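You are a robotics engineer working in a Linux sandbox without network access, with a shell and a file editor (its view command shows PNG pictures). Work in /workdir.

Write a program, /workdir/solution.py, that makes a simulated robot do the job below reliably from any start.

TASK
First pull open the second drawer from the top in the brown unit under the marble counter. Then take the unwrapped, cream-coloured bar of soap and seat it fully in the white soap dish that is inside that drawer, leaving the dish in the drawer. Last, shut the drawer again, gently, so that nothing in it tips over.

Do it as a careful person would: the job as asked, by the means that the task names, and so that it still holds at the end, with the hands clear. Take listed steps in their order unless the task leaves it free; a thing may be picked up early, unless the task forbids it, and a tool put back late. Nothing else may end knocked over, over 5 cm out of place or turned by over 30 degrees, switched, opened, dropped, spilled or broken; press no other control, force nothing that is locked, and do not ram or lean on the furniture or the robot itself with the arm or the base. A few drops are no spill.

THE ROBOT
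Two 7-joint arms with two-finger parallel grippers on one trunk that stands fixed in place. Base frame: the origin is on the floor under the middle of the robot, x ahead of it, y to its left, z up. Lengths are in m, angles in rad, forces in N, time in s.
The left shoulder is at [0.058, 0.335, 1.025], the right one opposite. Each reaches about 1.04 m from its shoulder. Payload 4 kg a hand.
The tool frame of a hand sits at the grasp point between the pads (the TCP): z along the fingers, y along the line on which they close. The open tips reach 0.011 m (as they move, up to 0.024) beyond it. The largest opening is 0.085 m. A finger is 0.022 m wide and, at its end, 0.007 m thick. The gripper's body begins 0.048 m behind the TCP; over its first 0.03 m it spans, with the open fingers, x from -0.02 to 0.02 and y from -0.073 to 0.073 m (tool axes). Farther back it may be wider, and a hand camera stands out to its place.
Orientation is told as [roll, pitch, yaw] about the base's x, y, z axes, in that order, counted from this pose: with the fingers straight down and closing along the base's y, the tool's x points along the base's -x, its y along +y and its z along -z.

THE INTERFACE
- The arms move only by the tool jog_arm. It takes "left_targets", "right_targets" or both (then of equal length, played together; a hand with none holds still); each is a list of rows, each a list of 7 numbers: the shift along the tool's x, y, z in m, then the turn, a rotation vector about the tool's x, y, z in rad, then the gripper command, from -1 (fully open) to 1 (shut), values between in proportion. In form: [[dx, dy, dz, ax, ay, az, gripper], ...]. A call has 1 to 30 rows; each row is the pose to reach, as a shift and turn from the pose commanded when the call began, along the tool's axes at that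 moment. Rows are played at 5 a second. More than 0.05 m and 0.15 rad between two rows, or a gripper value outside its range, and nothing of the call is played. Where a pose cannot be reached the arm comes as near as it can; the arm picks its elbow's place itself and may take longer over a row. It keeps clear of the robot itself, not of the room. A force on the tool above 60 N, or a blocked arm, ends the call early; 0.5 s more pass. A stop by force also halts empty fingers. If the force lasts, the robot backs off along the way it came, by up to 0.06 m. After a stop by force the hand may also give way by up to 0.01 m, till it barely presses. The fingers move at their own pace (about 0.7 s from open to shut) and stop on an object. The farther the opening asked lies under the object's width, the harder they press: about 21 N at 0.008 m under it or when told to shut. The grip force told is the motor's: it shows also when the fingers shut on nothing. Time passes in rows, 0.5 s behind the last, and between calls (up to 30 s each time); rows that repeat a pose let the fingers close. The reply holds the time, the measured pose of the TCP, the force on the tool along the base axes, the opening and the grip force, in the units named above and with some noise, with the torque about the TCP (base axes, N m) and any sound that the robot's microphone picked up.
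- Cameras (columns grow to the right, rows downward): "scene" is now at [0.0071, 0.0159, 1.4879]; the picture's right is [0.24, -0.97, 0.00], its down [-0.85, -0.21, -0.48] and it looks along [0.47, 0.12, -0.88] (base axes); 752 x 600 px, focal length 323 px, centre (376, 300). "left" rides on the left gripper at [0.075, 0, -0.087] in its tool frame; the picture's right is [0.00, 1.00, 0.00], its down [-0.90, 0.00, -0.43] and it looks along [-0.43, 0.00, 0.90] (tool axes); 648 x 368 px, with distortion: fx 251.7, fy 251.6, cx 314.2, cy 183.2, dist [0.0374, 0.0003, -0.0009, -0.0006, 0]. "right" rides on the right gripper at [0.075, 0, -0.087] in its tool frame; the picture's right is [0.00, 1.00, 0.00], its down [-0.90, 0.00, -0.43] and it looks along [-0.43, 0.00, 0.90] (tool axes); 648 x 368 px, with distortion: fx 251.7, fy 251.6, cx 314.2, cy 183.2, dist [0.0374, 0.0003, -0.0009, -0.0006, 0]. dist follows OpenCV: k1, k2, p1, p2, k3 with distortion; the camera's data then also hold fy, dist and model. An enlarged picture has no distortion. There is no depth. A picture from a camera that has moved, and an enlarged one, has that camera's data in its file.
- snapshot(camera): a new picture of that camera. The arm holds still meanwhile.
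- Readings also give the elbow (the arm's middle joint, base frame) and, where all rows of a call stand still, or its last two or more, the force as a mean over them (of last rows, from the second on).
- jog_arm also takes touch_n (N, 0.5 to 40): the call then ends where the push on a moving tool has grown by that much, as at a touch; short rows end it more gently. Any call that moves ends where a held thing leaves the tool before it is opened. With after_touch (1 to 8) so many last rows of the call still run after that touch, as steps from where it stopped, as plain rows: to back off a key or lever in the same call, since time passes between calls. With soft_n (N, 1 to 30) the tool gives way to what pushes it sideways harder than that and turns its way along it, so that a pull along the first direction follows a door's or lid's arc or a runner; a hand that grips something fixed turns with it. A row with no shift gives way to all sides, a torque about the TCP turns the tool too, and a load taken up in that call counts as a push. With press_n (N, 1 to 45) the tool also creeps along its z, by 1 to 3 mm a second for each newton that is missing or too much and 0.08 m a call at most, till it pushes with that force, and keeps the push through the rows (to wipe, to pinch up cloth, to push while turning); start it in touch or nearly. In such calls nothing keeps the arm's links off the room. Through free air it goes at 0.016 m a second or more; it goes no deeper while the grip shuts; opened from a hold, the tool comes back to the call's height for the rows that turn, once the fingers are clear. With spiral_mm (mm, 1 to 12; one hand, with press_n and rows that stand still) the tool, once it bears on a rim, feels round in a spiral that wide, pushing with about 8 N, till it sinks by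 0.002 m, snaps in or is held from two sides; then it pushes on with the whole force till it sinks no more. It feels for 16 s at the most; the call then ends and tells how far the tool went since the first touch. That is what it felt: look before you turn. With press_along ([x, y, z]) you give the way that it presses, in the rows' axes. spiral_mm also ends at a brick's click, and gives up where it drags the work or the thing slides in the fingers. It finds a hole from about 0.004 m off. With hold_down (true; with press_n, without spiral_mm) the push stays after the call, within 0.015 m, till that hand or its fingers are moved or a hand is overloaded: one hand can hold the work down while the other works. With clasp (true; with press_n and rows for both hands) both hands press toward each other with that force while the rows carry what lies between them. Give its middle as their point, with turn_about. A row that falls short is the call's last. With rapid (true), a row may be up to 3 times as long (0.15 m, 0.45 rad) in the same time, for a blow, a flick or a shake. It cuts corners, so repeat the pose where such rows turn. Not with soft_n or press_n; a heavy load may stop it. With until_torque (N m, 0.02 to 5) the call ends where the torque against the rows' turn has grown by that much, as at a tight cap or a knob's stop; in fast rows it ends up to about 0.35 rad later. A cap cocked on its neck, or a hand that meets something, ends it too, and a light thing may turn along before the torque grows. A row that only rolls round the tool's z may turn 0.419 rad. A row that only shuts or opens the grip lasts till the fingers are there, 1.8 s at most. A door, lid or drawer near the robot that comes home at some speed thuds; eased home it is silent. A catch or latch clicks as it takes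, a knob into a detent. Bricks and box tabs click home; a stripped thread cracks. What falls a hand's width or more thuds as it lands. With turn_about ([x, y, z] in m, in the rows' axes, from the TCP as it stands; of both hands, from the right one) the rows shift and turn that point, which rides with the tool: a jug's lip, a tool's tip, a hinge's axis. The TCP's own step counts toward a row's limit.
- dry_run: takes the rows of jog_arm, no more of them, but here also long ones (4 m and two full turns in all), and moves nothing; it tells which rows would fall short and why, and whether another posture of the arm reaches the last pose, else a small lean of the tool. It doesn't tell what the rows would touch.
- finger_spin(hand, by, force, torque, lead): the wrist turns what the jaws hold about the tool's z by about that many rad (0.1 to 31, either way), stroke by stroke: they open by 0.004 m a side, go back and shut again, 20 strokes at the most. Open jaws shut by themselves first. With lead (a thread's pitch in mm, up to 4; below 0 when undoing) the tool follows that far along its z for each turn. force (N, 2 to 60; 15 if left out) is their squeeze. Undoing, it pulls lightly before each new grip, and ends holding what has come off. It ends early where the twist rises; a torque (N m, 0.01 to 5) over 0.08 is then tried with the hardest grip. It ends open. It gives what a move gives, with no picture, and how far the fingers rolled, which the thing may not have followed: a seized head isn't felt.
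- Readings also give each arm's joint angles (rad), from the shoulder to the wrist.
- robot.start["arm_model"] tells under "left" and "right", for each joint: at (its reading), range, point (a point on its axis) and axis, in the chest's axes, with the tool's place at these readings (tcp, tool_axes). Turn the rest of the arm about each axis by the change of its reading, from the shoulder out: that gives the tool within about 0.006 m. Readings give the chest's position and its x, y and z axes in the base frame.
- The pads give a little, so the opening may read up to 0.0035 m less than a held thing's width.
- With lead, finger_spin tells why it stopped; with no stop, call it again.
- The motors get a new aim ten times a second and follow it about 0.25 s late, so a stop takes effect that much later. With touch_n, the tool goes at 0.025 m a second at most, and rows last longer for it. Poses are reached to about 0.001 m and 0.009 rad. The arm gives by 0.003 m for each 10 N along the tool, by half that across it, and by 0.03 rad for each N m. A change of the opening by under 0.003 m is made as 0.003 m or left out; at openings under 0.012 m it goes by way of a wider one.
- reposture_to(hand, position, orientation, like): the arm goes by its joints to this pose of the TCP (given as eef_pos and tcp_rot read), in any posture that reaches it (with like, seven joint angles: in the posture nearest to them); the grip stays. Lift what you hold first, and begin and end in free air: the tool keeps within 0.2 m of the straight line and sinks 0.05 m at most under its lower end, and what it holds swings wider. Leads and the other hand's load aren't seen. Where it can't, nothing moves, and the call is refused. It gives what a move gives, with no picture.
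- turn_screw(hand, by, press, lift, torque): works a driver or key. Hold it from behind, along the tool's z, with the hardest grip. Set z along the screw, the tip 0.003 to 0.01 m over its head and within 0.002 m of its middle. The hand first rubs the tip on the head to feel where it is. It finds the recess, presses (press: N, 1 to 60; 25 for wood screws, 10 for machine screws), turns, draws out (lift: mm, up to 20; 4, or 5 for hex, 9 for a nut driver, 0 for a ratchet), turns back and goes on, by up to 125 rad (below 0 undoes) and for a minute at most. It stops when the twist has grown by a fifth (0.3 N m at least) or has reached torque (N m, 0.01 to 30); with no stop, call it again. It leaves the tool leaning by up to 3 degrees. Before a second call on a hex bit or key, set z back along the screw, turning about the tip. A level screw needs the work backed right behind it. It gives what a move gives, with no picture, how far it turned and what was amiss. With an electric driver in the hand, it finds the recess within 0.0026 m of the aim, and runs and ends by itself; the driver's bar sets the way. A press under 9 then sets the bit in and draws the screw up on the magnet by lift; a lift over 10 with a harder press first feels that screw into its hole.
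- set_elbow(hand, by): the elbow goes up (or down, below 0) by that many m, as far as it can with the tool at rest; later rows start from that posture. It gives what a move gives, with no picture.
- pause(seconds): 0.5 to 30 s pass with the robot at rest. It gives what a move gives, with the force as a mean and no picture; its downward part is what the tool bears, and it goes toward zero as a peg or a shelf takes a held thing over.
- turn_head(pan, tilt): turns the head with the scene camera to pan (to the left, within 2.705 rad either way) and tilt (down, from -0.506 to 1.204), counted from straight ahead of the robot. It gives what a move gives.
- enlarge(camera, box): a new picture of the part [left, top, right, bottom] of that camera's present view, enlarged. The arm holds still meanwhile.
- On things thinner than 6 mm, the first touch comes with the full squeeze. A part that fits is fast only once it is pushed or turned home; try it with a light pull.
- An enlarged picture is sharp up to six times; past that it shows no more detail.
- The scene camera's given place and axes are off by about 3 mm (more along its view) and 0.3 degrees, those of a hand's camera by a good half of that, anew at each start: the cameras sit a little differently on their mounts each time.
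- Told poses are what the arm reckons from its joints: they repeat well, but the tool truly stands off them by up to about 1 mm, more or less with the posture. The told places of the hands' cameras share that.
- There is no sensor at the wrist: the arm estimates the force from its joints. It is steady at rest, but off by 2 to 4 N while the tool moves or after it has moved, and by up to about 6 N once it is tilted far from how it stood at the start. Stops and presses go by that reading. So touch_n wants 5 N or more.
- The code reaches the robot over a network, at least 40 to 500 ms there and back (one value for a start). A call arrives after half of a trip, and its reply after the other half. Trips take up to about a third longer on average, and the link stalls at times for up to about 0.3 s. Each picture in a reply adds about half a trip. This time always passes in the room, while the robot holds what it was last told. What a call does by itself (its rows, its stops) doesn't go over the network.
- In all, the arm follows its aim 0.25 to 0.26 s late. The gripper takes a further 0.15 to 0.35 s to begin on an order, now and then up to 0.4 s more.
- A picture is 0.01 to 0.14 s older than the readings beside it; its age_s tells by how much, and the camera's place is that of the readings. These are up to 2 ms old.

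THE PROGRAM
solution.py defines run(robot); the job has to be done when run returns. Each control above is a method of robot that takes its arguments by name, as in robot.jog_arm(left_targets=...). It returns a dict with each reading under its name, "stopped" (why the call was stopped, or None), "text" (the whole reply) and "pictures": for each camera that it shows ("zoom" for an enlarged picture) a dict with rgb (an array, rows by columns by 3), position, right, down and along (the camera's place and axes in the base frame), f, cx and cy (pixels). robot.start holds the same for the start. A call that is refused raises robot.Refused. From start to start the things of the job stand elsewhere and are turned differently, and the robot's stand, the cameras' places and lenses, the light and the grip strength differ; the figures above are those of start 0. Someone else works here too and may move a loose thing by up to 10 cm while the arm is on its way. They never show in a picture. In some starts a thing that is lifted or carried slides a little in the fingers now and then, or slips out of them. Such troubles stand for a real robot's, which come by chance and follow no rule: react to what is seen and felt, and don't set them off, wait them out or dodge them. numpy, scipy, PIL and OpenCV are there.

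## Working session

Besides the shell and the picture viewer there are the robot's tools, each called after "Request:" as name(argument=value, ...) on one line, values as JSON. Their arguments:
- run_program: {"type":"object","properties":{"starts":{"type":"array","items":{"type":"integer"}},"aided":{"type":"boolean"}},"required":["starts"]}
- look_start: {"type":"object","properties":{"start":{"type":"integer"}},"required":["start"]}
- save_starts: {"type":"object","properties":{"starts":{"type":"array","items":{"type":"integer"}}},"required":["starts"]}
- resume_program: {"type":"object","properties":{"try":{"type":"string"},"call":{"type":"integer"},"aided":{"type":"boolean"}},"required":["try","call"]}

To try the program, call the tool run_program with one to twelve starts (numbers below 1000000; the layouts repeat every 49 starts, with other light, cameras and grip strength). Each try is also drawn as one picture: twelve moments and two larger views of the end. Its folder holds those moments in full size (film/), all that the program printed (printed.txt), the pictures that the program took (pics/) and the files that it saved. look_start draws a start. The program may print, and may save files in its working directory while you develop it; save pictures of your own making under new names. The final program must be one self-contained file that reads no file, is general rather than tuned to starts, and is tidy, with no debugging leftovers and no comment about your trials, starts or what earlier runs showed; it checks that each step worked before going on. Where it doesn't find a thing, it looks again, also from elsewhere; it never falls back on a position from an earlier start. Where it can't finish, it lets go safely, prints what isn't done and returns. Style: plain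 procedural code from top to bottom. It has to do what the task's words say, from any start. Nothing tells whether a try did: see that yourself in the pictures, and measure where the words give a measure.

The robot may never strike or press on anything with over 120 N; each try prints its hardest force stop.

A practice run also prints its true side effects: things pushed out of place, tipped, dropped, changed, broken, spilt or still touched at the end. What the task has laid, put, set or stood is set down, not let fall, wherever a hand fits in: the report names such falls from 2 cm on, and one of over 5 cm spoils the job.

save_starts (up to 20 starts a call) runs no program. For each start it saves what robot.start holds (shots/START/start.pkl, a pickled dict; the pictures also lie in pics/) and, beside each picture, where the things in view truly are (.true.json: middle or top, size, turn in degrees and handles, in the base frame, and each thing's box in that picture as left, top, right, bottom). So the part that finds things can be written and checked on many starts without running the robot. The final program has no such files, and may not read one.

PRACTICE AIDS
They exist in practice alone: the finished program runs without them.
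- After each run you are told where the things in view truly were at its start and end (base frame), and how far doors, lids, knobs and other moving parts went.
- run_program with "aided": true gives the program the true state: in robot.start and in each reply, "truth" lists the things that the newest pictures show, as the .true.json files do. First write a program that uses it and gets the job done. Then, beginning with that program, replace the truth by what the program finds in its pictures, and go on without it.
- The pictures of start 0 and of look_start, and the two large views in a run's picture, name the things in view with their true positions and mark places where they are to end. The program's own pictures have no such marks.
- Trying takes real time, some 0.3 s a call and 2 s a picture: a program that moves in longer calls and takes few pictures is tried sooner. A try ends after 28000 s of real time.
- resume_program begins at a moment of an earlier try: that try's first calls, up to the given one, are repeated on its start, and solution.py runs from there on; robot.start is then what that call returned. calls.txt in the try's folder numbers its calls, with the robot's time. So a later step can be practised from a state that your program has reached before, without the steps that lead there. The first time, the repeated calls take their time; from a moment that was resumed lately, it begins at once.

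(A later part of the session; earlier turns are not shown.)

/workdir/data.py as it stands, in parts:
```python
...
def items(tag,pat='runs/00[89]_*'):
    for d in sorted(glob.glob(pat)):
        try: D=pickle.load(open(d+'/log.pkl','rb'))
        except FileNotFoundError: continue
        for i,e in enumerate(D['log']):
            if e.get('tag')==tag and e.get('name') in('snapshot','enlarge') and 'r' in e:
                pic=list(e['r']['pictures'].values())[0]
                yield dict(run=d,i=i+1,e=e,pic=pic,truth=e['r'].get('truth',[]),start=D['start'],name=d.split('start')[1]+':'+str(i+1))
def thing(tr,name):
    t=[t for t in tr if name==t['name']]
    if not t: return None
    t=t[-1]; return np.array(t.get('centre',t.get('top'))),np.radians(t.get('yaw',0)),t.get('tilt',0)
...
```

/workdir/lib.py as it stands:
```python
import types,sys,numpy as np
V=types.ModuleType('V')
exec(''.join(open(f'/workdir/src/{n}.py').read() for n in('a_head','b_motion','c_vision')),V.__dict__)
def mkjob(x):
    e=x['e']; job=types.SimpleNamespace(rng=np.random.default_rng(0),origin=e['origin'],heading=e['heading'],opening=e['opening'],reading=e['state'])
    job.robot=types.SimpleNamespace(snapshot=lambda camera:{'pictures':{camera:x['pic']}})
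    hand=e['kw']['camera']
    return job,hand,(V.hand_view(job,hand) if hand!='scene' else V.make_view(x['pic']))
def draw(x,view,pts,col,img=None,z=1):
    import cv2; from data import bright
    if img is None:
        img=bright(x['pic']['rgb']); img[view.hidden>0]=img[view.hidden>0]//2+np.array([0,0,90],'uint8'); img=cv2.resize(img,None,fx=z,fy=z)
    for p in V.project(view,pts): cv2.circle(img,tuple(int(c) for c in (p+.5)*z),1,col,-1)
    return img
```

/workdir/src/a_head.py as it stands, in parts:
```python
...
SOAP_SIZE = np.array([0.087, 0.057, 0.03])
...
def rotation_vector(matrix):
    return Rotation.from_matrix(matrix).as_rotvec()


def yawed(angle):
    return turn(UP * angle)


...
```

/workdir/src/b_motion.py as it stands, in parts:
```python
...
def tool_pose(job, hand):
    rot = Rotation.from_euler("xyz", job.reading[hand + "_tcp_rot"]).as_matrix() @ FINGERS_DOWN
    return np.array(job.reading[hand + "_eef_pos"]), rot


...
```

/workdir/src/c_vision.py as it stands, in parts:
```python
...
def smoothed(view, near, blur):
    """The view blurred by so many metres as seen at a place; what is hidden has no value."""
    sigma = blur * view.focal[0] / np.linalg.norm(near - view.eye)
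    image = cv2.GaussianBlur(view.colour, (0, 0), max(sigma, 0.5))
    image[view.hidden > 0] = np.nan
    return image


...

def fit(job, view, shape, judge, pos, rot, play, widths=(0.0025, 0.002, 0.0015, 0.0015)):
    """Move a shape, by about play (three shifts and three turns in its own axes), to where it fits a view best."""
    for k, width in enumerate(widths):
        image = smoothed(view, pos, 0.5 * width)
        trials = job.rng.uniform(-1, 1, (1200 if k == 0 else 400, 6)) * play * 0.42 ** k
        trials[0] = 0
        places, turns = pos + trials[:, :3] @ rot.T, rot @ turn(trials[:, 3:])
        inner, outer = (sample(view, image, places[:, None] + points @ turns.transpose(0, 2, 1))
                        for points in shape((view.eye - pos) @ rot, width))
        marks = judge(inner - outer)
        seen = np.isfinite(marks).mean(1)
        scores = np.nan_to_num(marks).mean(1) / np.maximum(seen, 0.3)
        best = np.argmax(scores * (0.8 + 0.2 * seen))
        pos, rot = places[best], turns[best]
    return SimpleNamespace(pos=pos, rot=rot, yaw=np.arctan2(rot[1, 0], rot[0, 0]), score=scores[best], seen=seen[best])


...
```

View /workdir/pics/t_load.jpg

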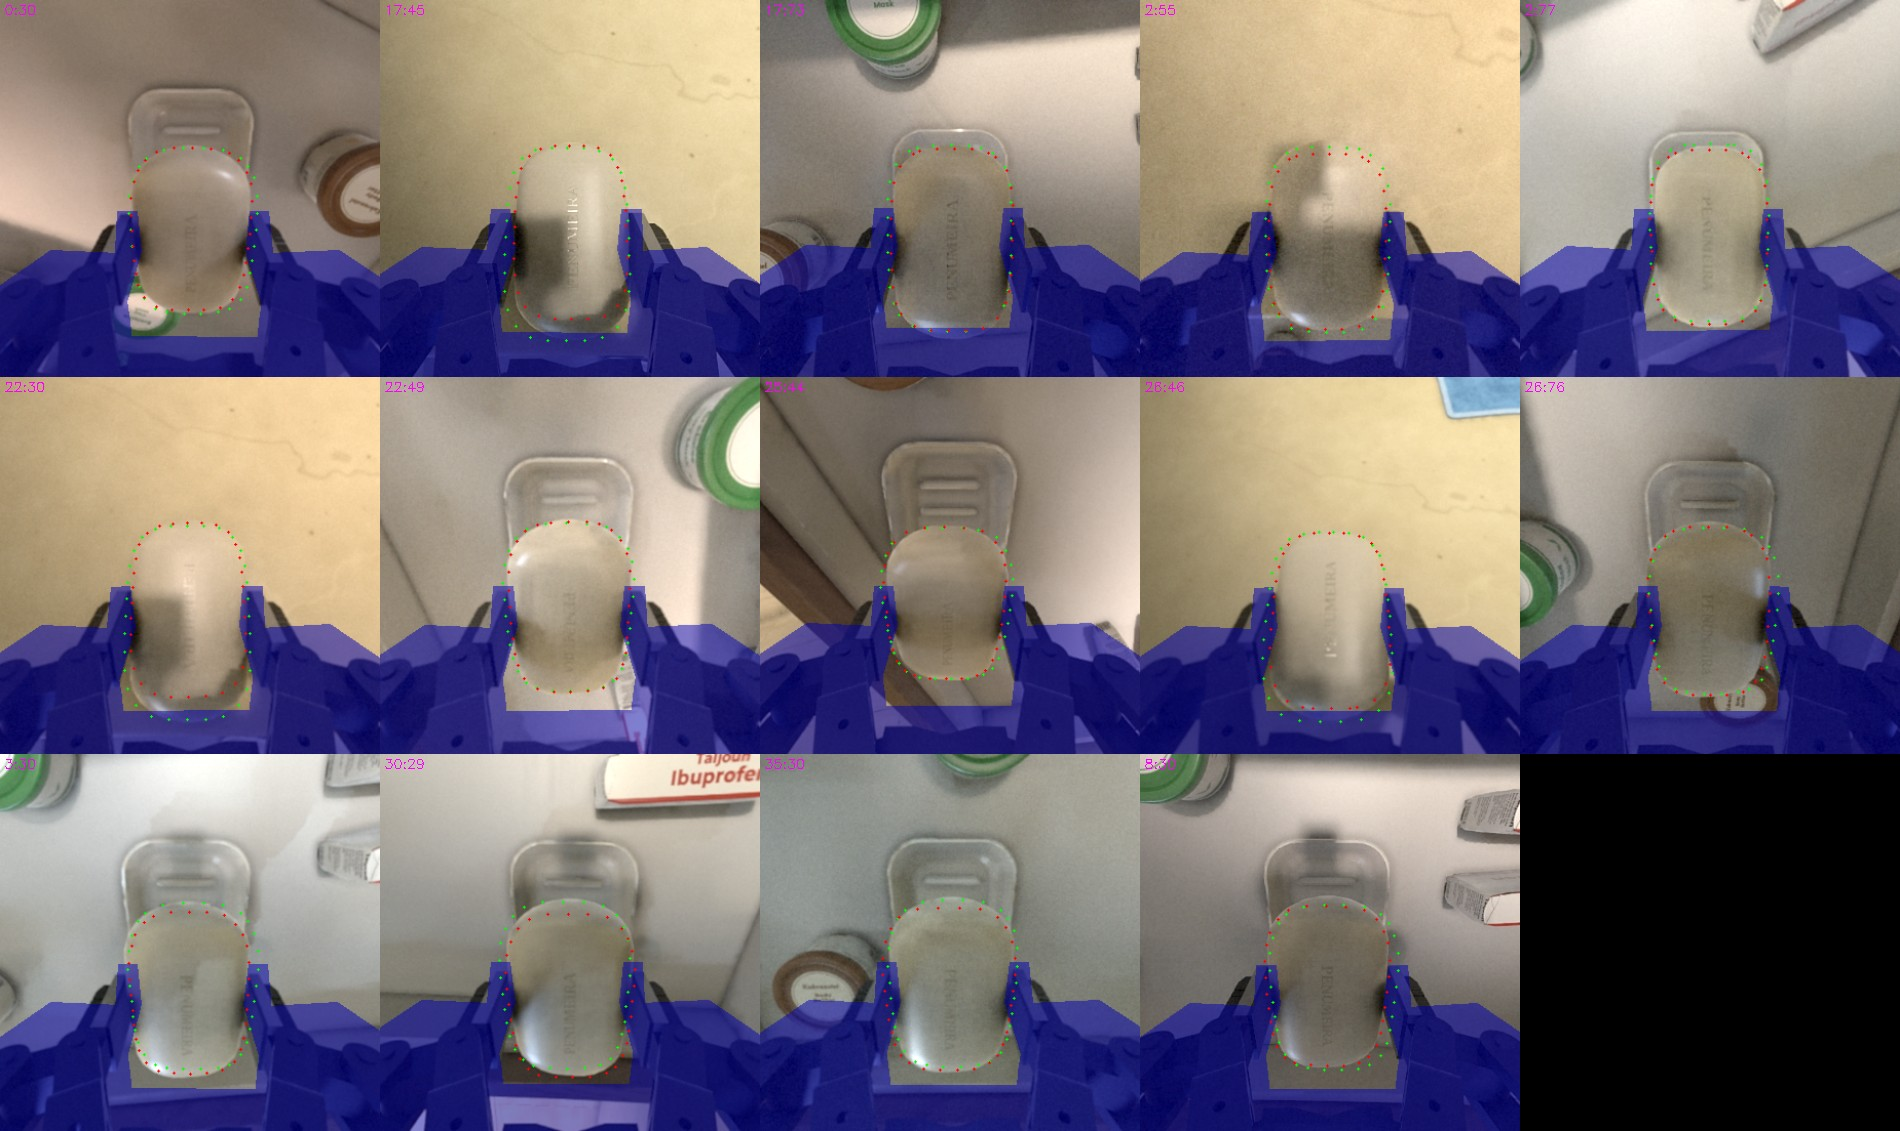

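```bash
cd /workdir && python3 - <<'EOF'
s=open('src/c_vision.py').read()
s=s.replace('''def fit(job, view, shape, judge, pos, rot, play, widths=(0.0025, 0.002, 0.0015, 0.0015)):''','''def fit(job, view, shape, judge, pos, rot, play):''')
s=s.replace('''    for k, width in enumerate(widths):
        image = smoothed(view, pos, 0.5 * width)
''','''    pixel = np.linalg.norm(pos - view.eye) / view.focal[0]
    for k, width in enumerate(np.maximum([0.0025, 0.0015, 0.001, 0.0007], 1.4 * pixel)):
        image = smoothed(view, pos, 0.5 * width)
''')
open('src/c_vision.py','w').write(s)
EOF
cat > t_cal.py <<'EOF'
from lib import *; from data import *
np.set_printoptions(precision=2,suppress=True,linewidth=200)
S=[(x,*mkjob(x)) for t in('soap','seated','load') for x in items(t)]
def soap_run(judge):
    E=[]
    for x,job,hand,view in S:
        d=thing(x['truth'],'bar of soap'); p,R=V.tool_pose(job,hand); Rs=V.yawed(d[1]); 
        if Rs[:,0]@R[:,0]<0: Rs=V.yawed(d[1]+np.pi)
        f=V.fit(job,view,V.soap_shape,judge,d[0],Rs,[.008,.006,0,0,0,0.1 if x['e']['tag']!='load' else 0.02])
        E.append([*((f.pos-d[0])@Rs*1000)[:2],np.degrees(V.rotation_vector(Rs.T@f.rot)[2]),f.score])
    E=np.array(E); return ' | '.join(f'{E[a:b].mean(0)} sd{E[a:b,:3].std(0)} mx{np.abs(E[a:b,0]).max():.1f}' for a,b in((0,19),(19,29),(29,43)))
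for size,rnd in(((.087,.057,.03),(.55,.6)),((.087,.057,.03),(.65,.6)),((.087,.057,.03),(.55,.75)),((.085,.055,.03),(.55,.6)),((.085,.055,.03),(.55,.45)),((.087,.057,.03),(.65,.75))):
    V.SOAP_SIZE[:]=size; V.SOAP_ROUNDING=rnd; print(size,rnd,soap_run(V.judge_soap))
V.SOAP_SIZE[:]=(.087,.057,.03); V.SOAP_ROUNDING=(.55,.6)
for a,b,n in((.3,.07,.5),(.3,.1,1),(.5,.1,1),(.15,.07,1),(1,.1,1)):
    print(a,b,n,soap_run(lambda s:np.tanh(np.hypot(np.maximum(s[...,0],-n*s[...,0])/a,s[...,1]/b))/(1+(s[...,0]/1.2)**2+s[...,1]**2)))
EOF
python3 t_cal.py
```

```text
(0.087, 0.057, 0.03) (0.55, 0.6) [ 1.24  0.52 -0.48  0.77] sd[2.17 1.5  1.27] mx5.0 | [0.48 0.47 0.2  0.84] sd[1.51 2.17 0.7 ] mx2.7 | [-0.8   0.23  0.11  0.64] sd[1.79 2.57 0.74] mx3.7
(0.087, 0.057, 0.03) (0.65, 0.6) [ 0.92  0.59 -0.36  0.79] sd[2.15 1.41 0.9 ] mx4.2 | [ 0.07  0.89 -0.15  0.82] sd[2.07 2.32 1.23] mx5.0 | [-0.23  0.28  0.3   0.68] sd[1.44 1.87 0.7 ] mx3.5
(0.087, 0.057, 0.03) (0.55, 0.75) [ 0.78  0.8  -0.22  0.78] sd[2.38 1.47 0.95] mx4.4 | [ 0.19  0.56 -0.27  0.84] sd[1.53 1.92 0.69] mx3.5 | [-1.71  0.35 -0.1   0.64] sd[2.09 2.16 1.02] mx5.0
(0.085, 0.055, 0.03) (0.55, 0.6) [0.91 0.62 0.04 0.8 ] sd[2.2  1.4  1.09] mx4.5 | [0.02 1.31 0.18 0.81] sd[2.05 2.08 1.29] mx4.7 | [-0.6   0.28  0.05  0.67] sd[2.32 1.68 0.87] mx4.5
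(0.085, 0.055, 0.03) (0.55, 0.45) [ 1.13  0.71 -0.04  0.8 ] sd[1.95 1.4  0.86] mx4.0 | [0.94 0.95 0.2  0.82] sd[1.47 2.4  1.26] mx3.6 | [0.01 0.1  0.02 0.66] sd[1.53 2.04 0.89] mx3.3
(0.087, 0.057, 0.03) (0.65, 0.75) [0.75 0.57 0.2  0.79] sd[2.67 1.57 1.05] mx4.7 | [-0.09  0.6  -0.26  0.82] sd[2.14 2.92 1.57] mx5.1 | [-0.96  0.46 -0.    0.67] sd[2.28 2.07 0.98] mx5.2
0.3 0.07 0.5 [ 1.22  0.43 -0.53  0.7 ] sd[2.21 1.46 1.3 ] mx4.8 | [0.25 0.54 0.04 0.76] sd[1.65 2.67 0.65] mx2.9 | [-0.82  0.3   0.29  0.57] sd[2.12 2.78 0.75] mx4.9
0.3 0.1 1 [ 1.31  0.36 -0.96  0.64] sd[2.13 1.52 1.72] mx4.9 | [0.44 0.17 0.38 0.74] sd[1.56 2.24 1.36] mx3.4 | [-0.74  0.32  0.14  0.52] sd[1.79 2.63 0.82] mx3.8
0.5 0.1 1 [ 1.21  0.35 -0.91  0.59] sd[2.1  1.49 1.82] mx4.4 | [ 0.27  0.58 -0.06  0.65] sd[1.67 2.46 0.68] mx3.5 | [-0.86  0.65 -0.03  0.46] sd[1.94 2.95 0.83] mx4.2
0.15 0.07 1 [ 1.34  0.73 -0.01  0.78] sd[2.23 1.55 1.61] mx4.9 | [-0.35  0.52 -0.09  0.84] sd[1.65 3.1  1.39] mx3.8 | [-0.74  0.26  0.37  0.66] sd[1.77 2.6  0.78] mx3.7
1 0.1 1 [ 1.22  0.31 -0.58  0.55] sd[2.15 1.5  1.63] mx4.7 | [-0.2   0.67 -0.26  0.52] sd[2.02 1.99 2.34] mx4.6 | [-1.35 -0.02  0.65  0.42] sd[1.83 2.45 0.6 ] mx5.2
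```

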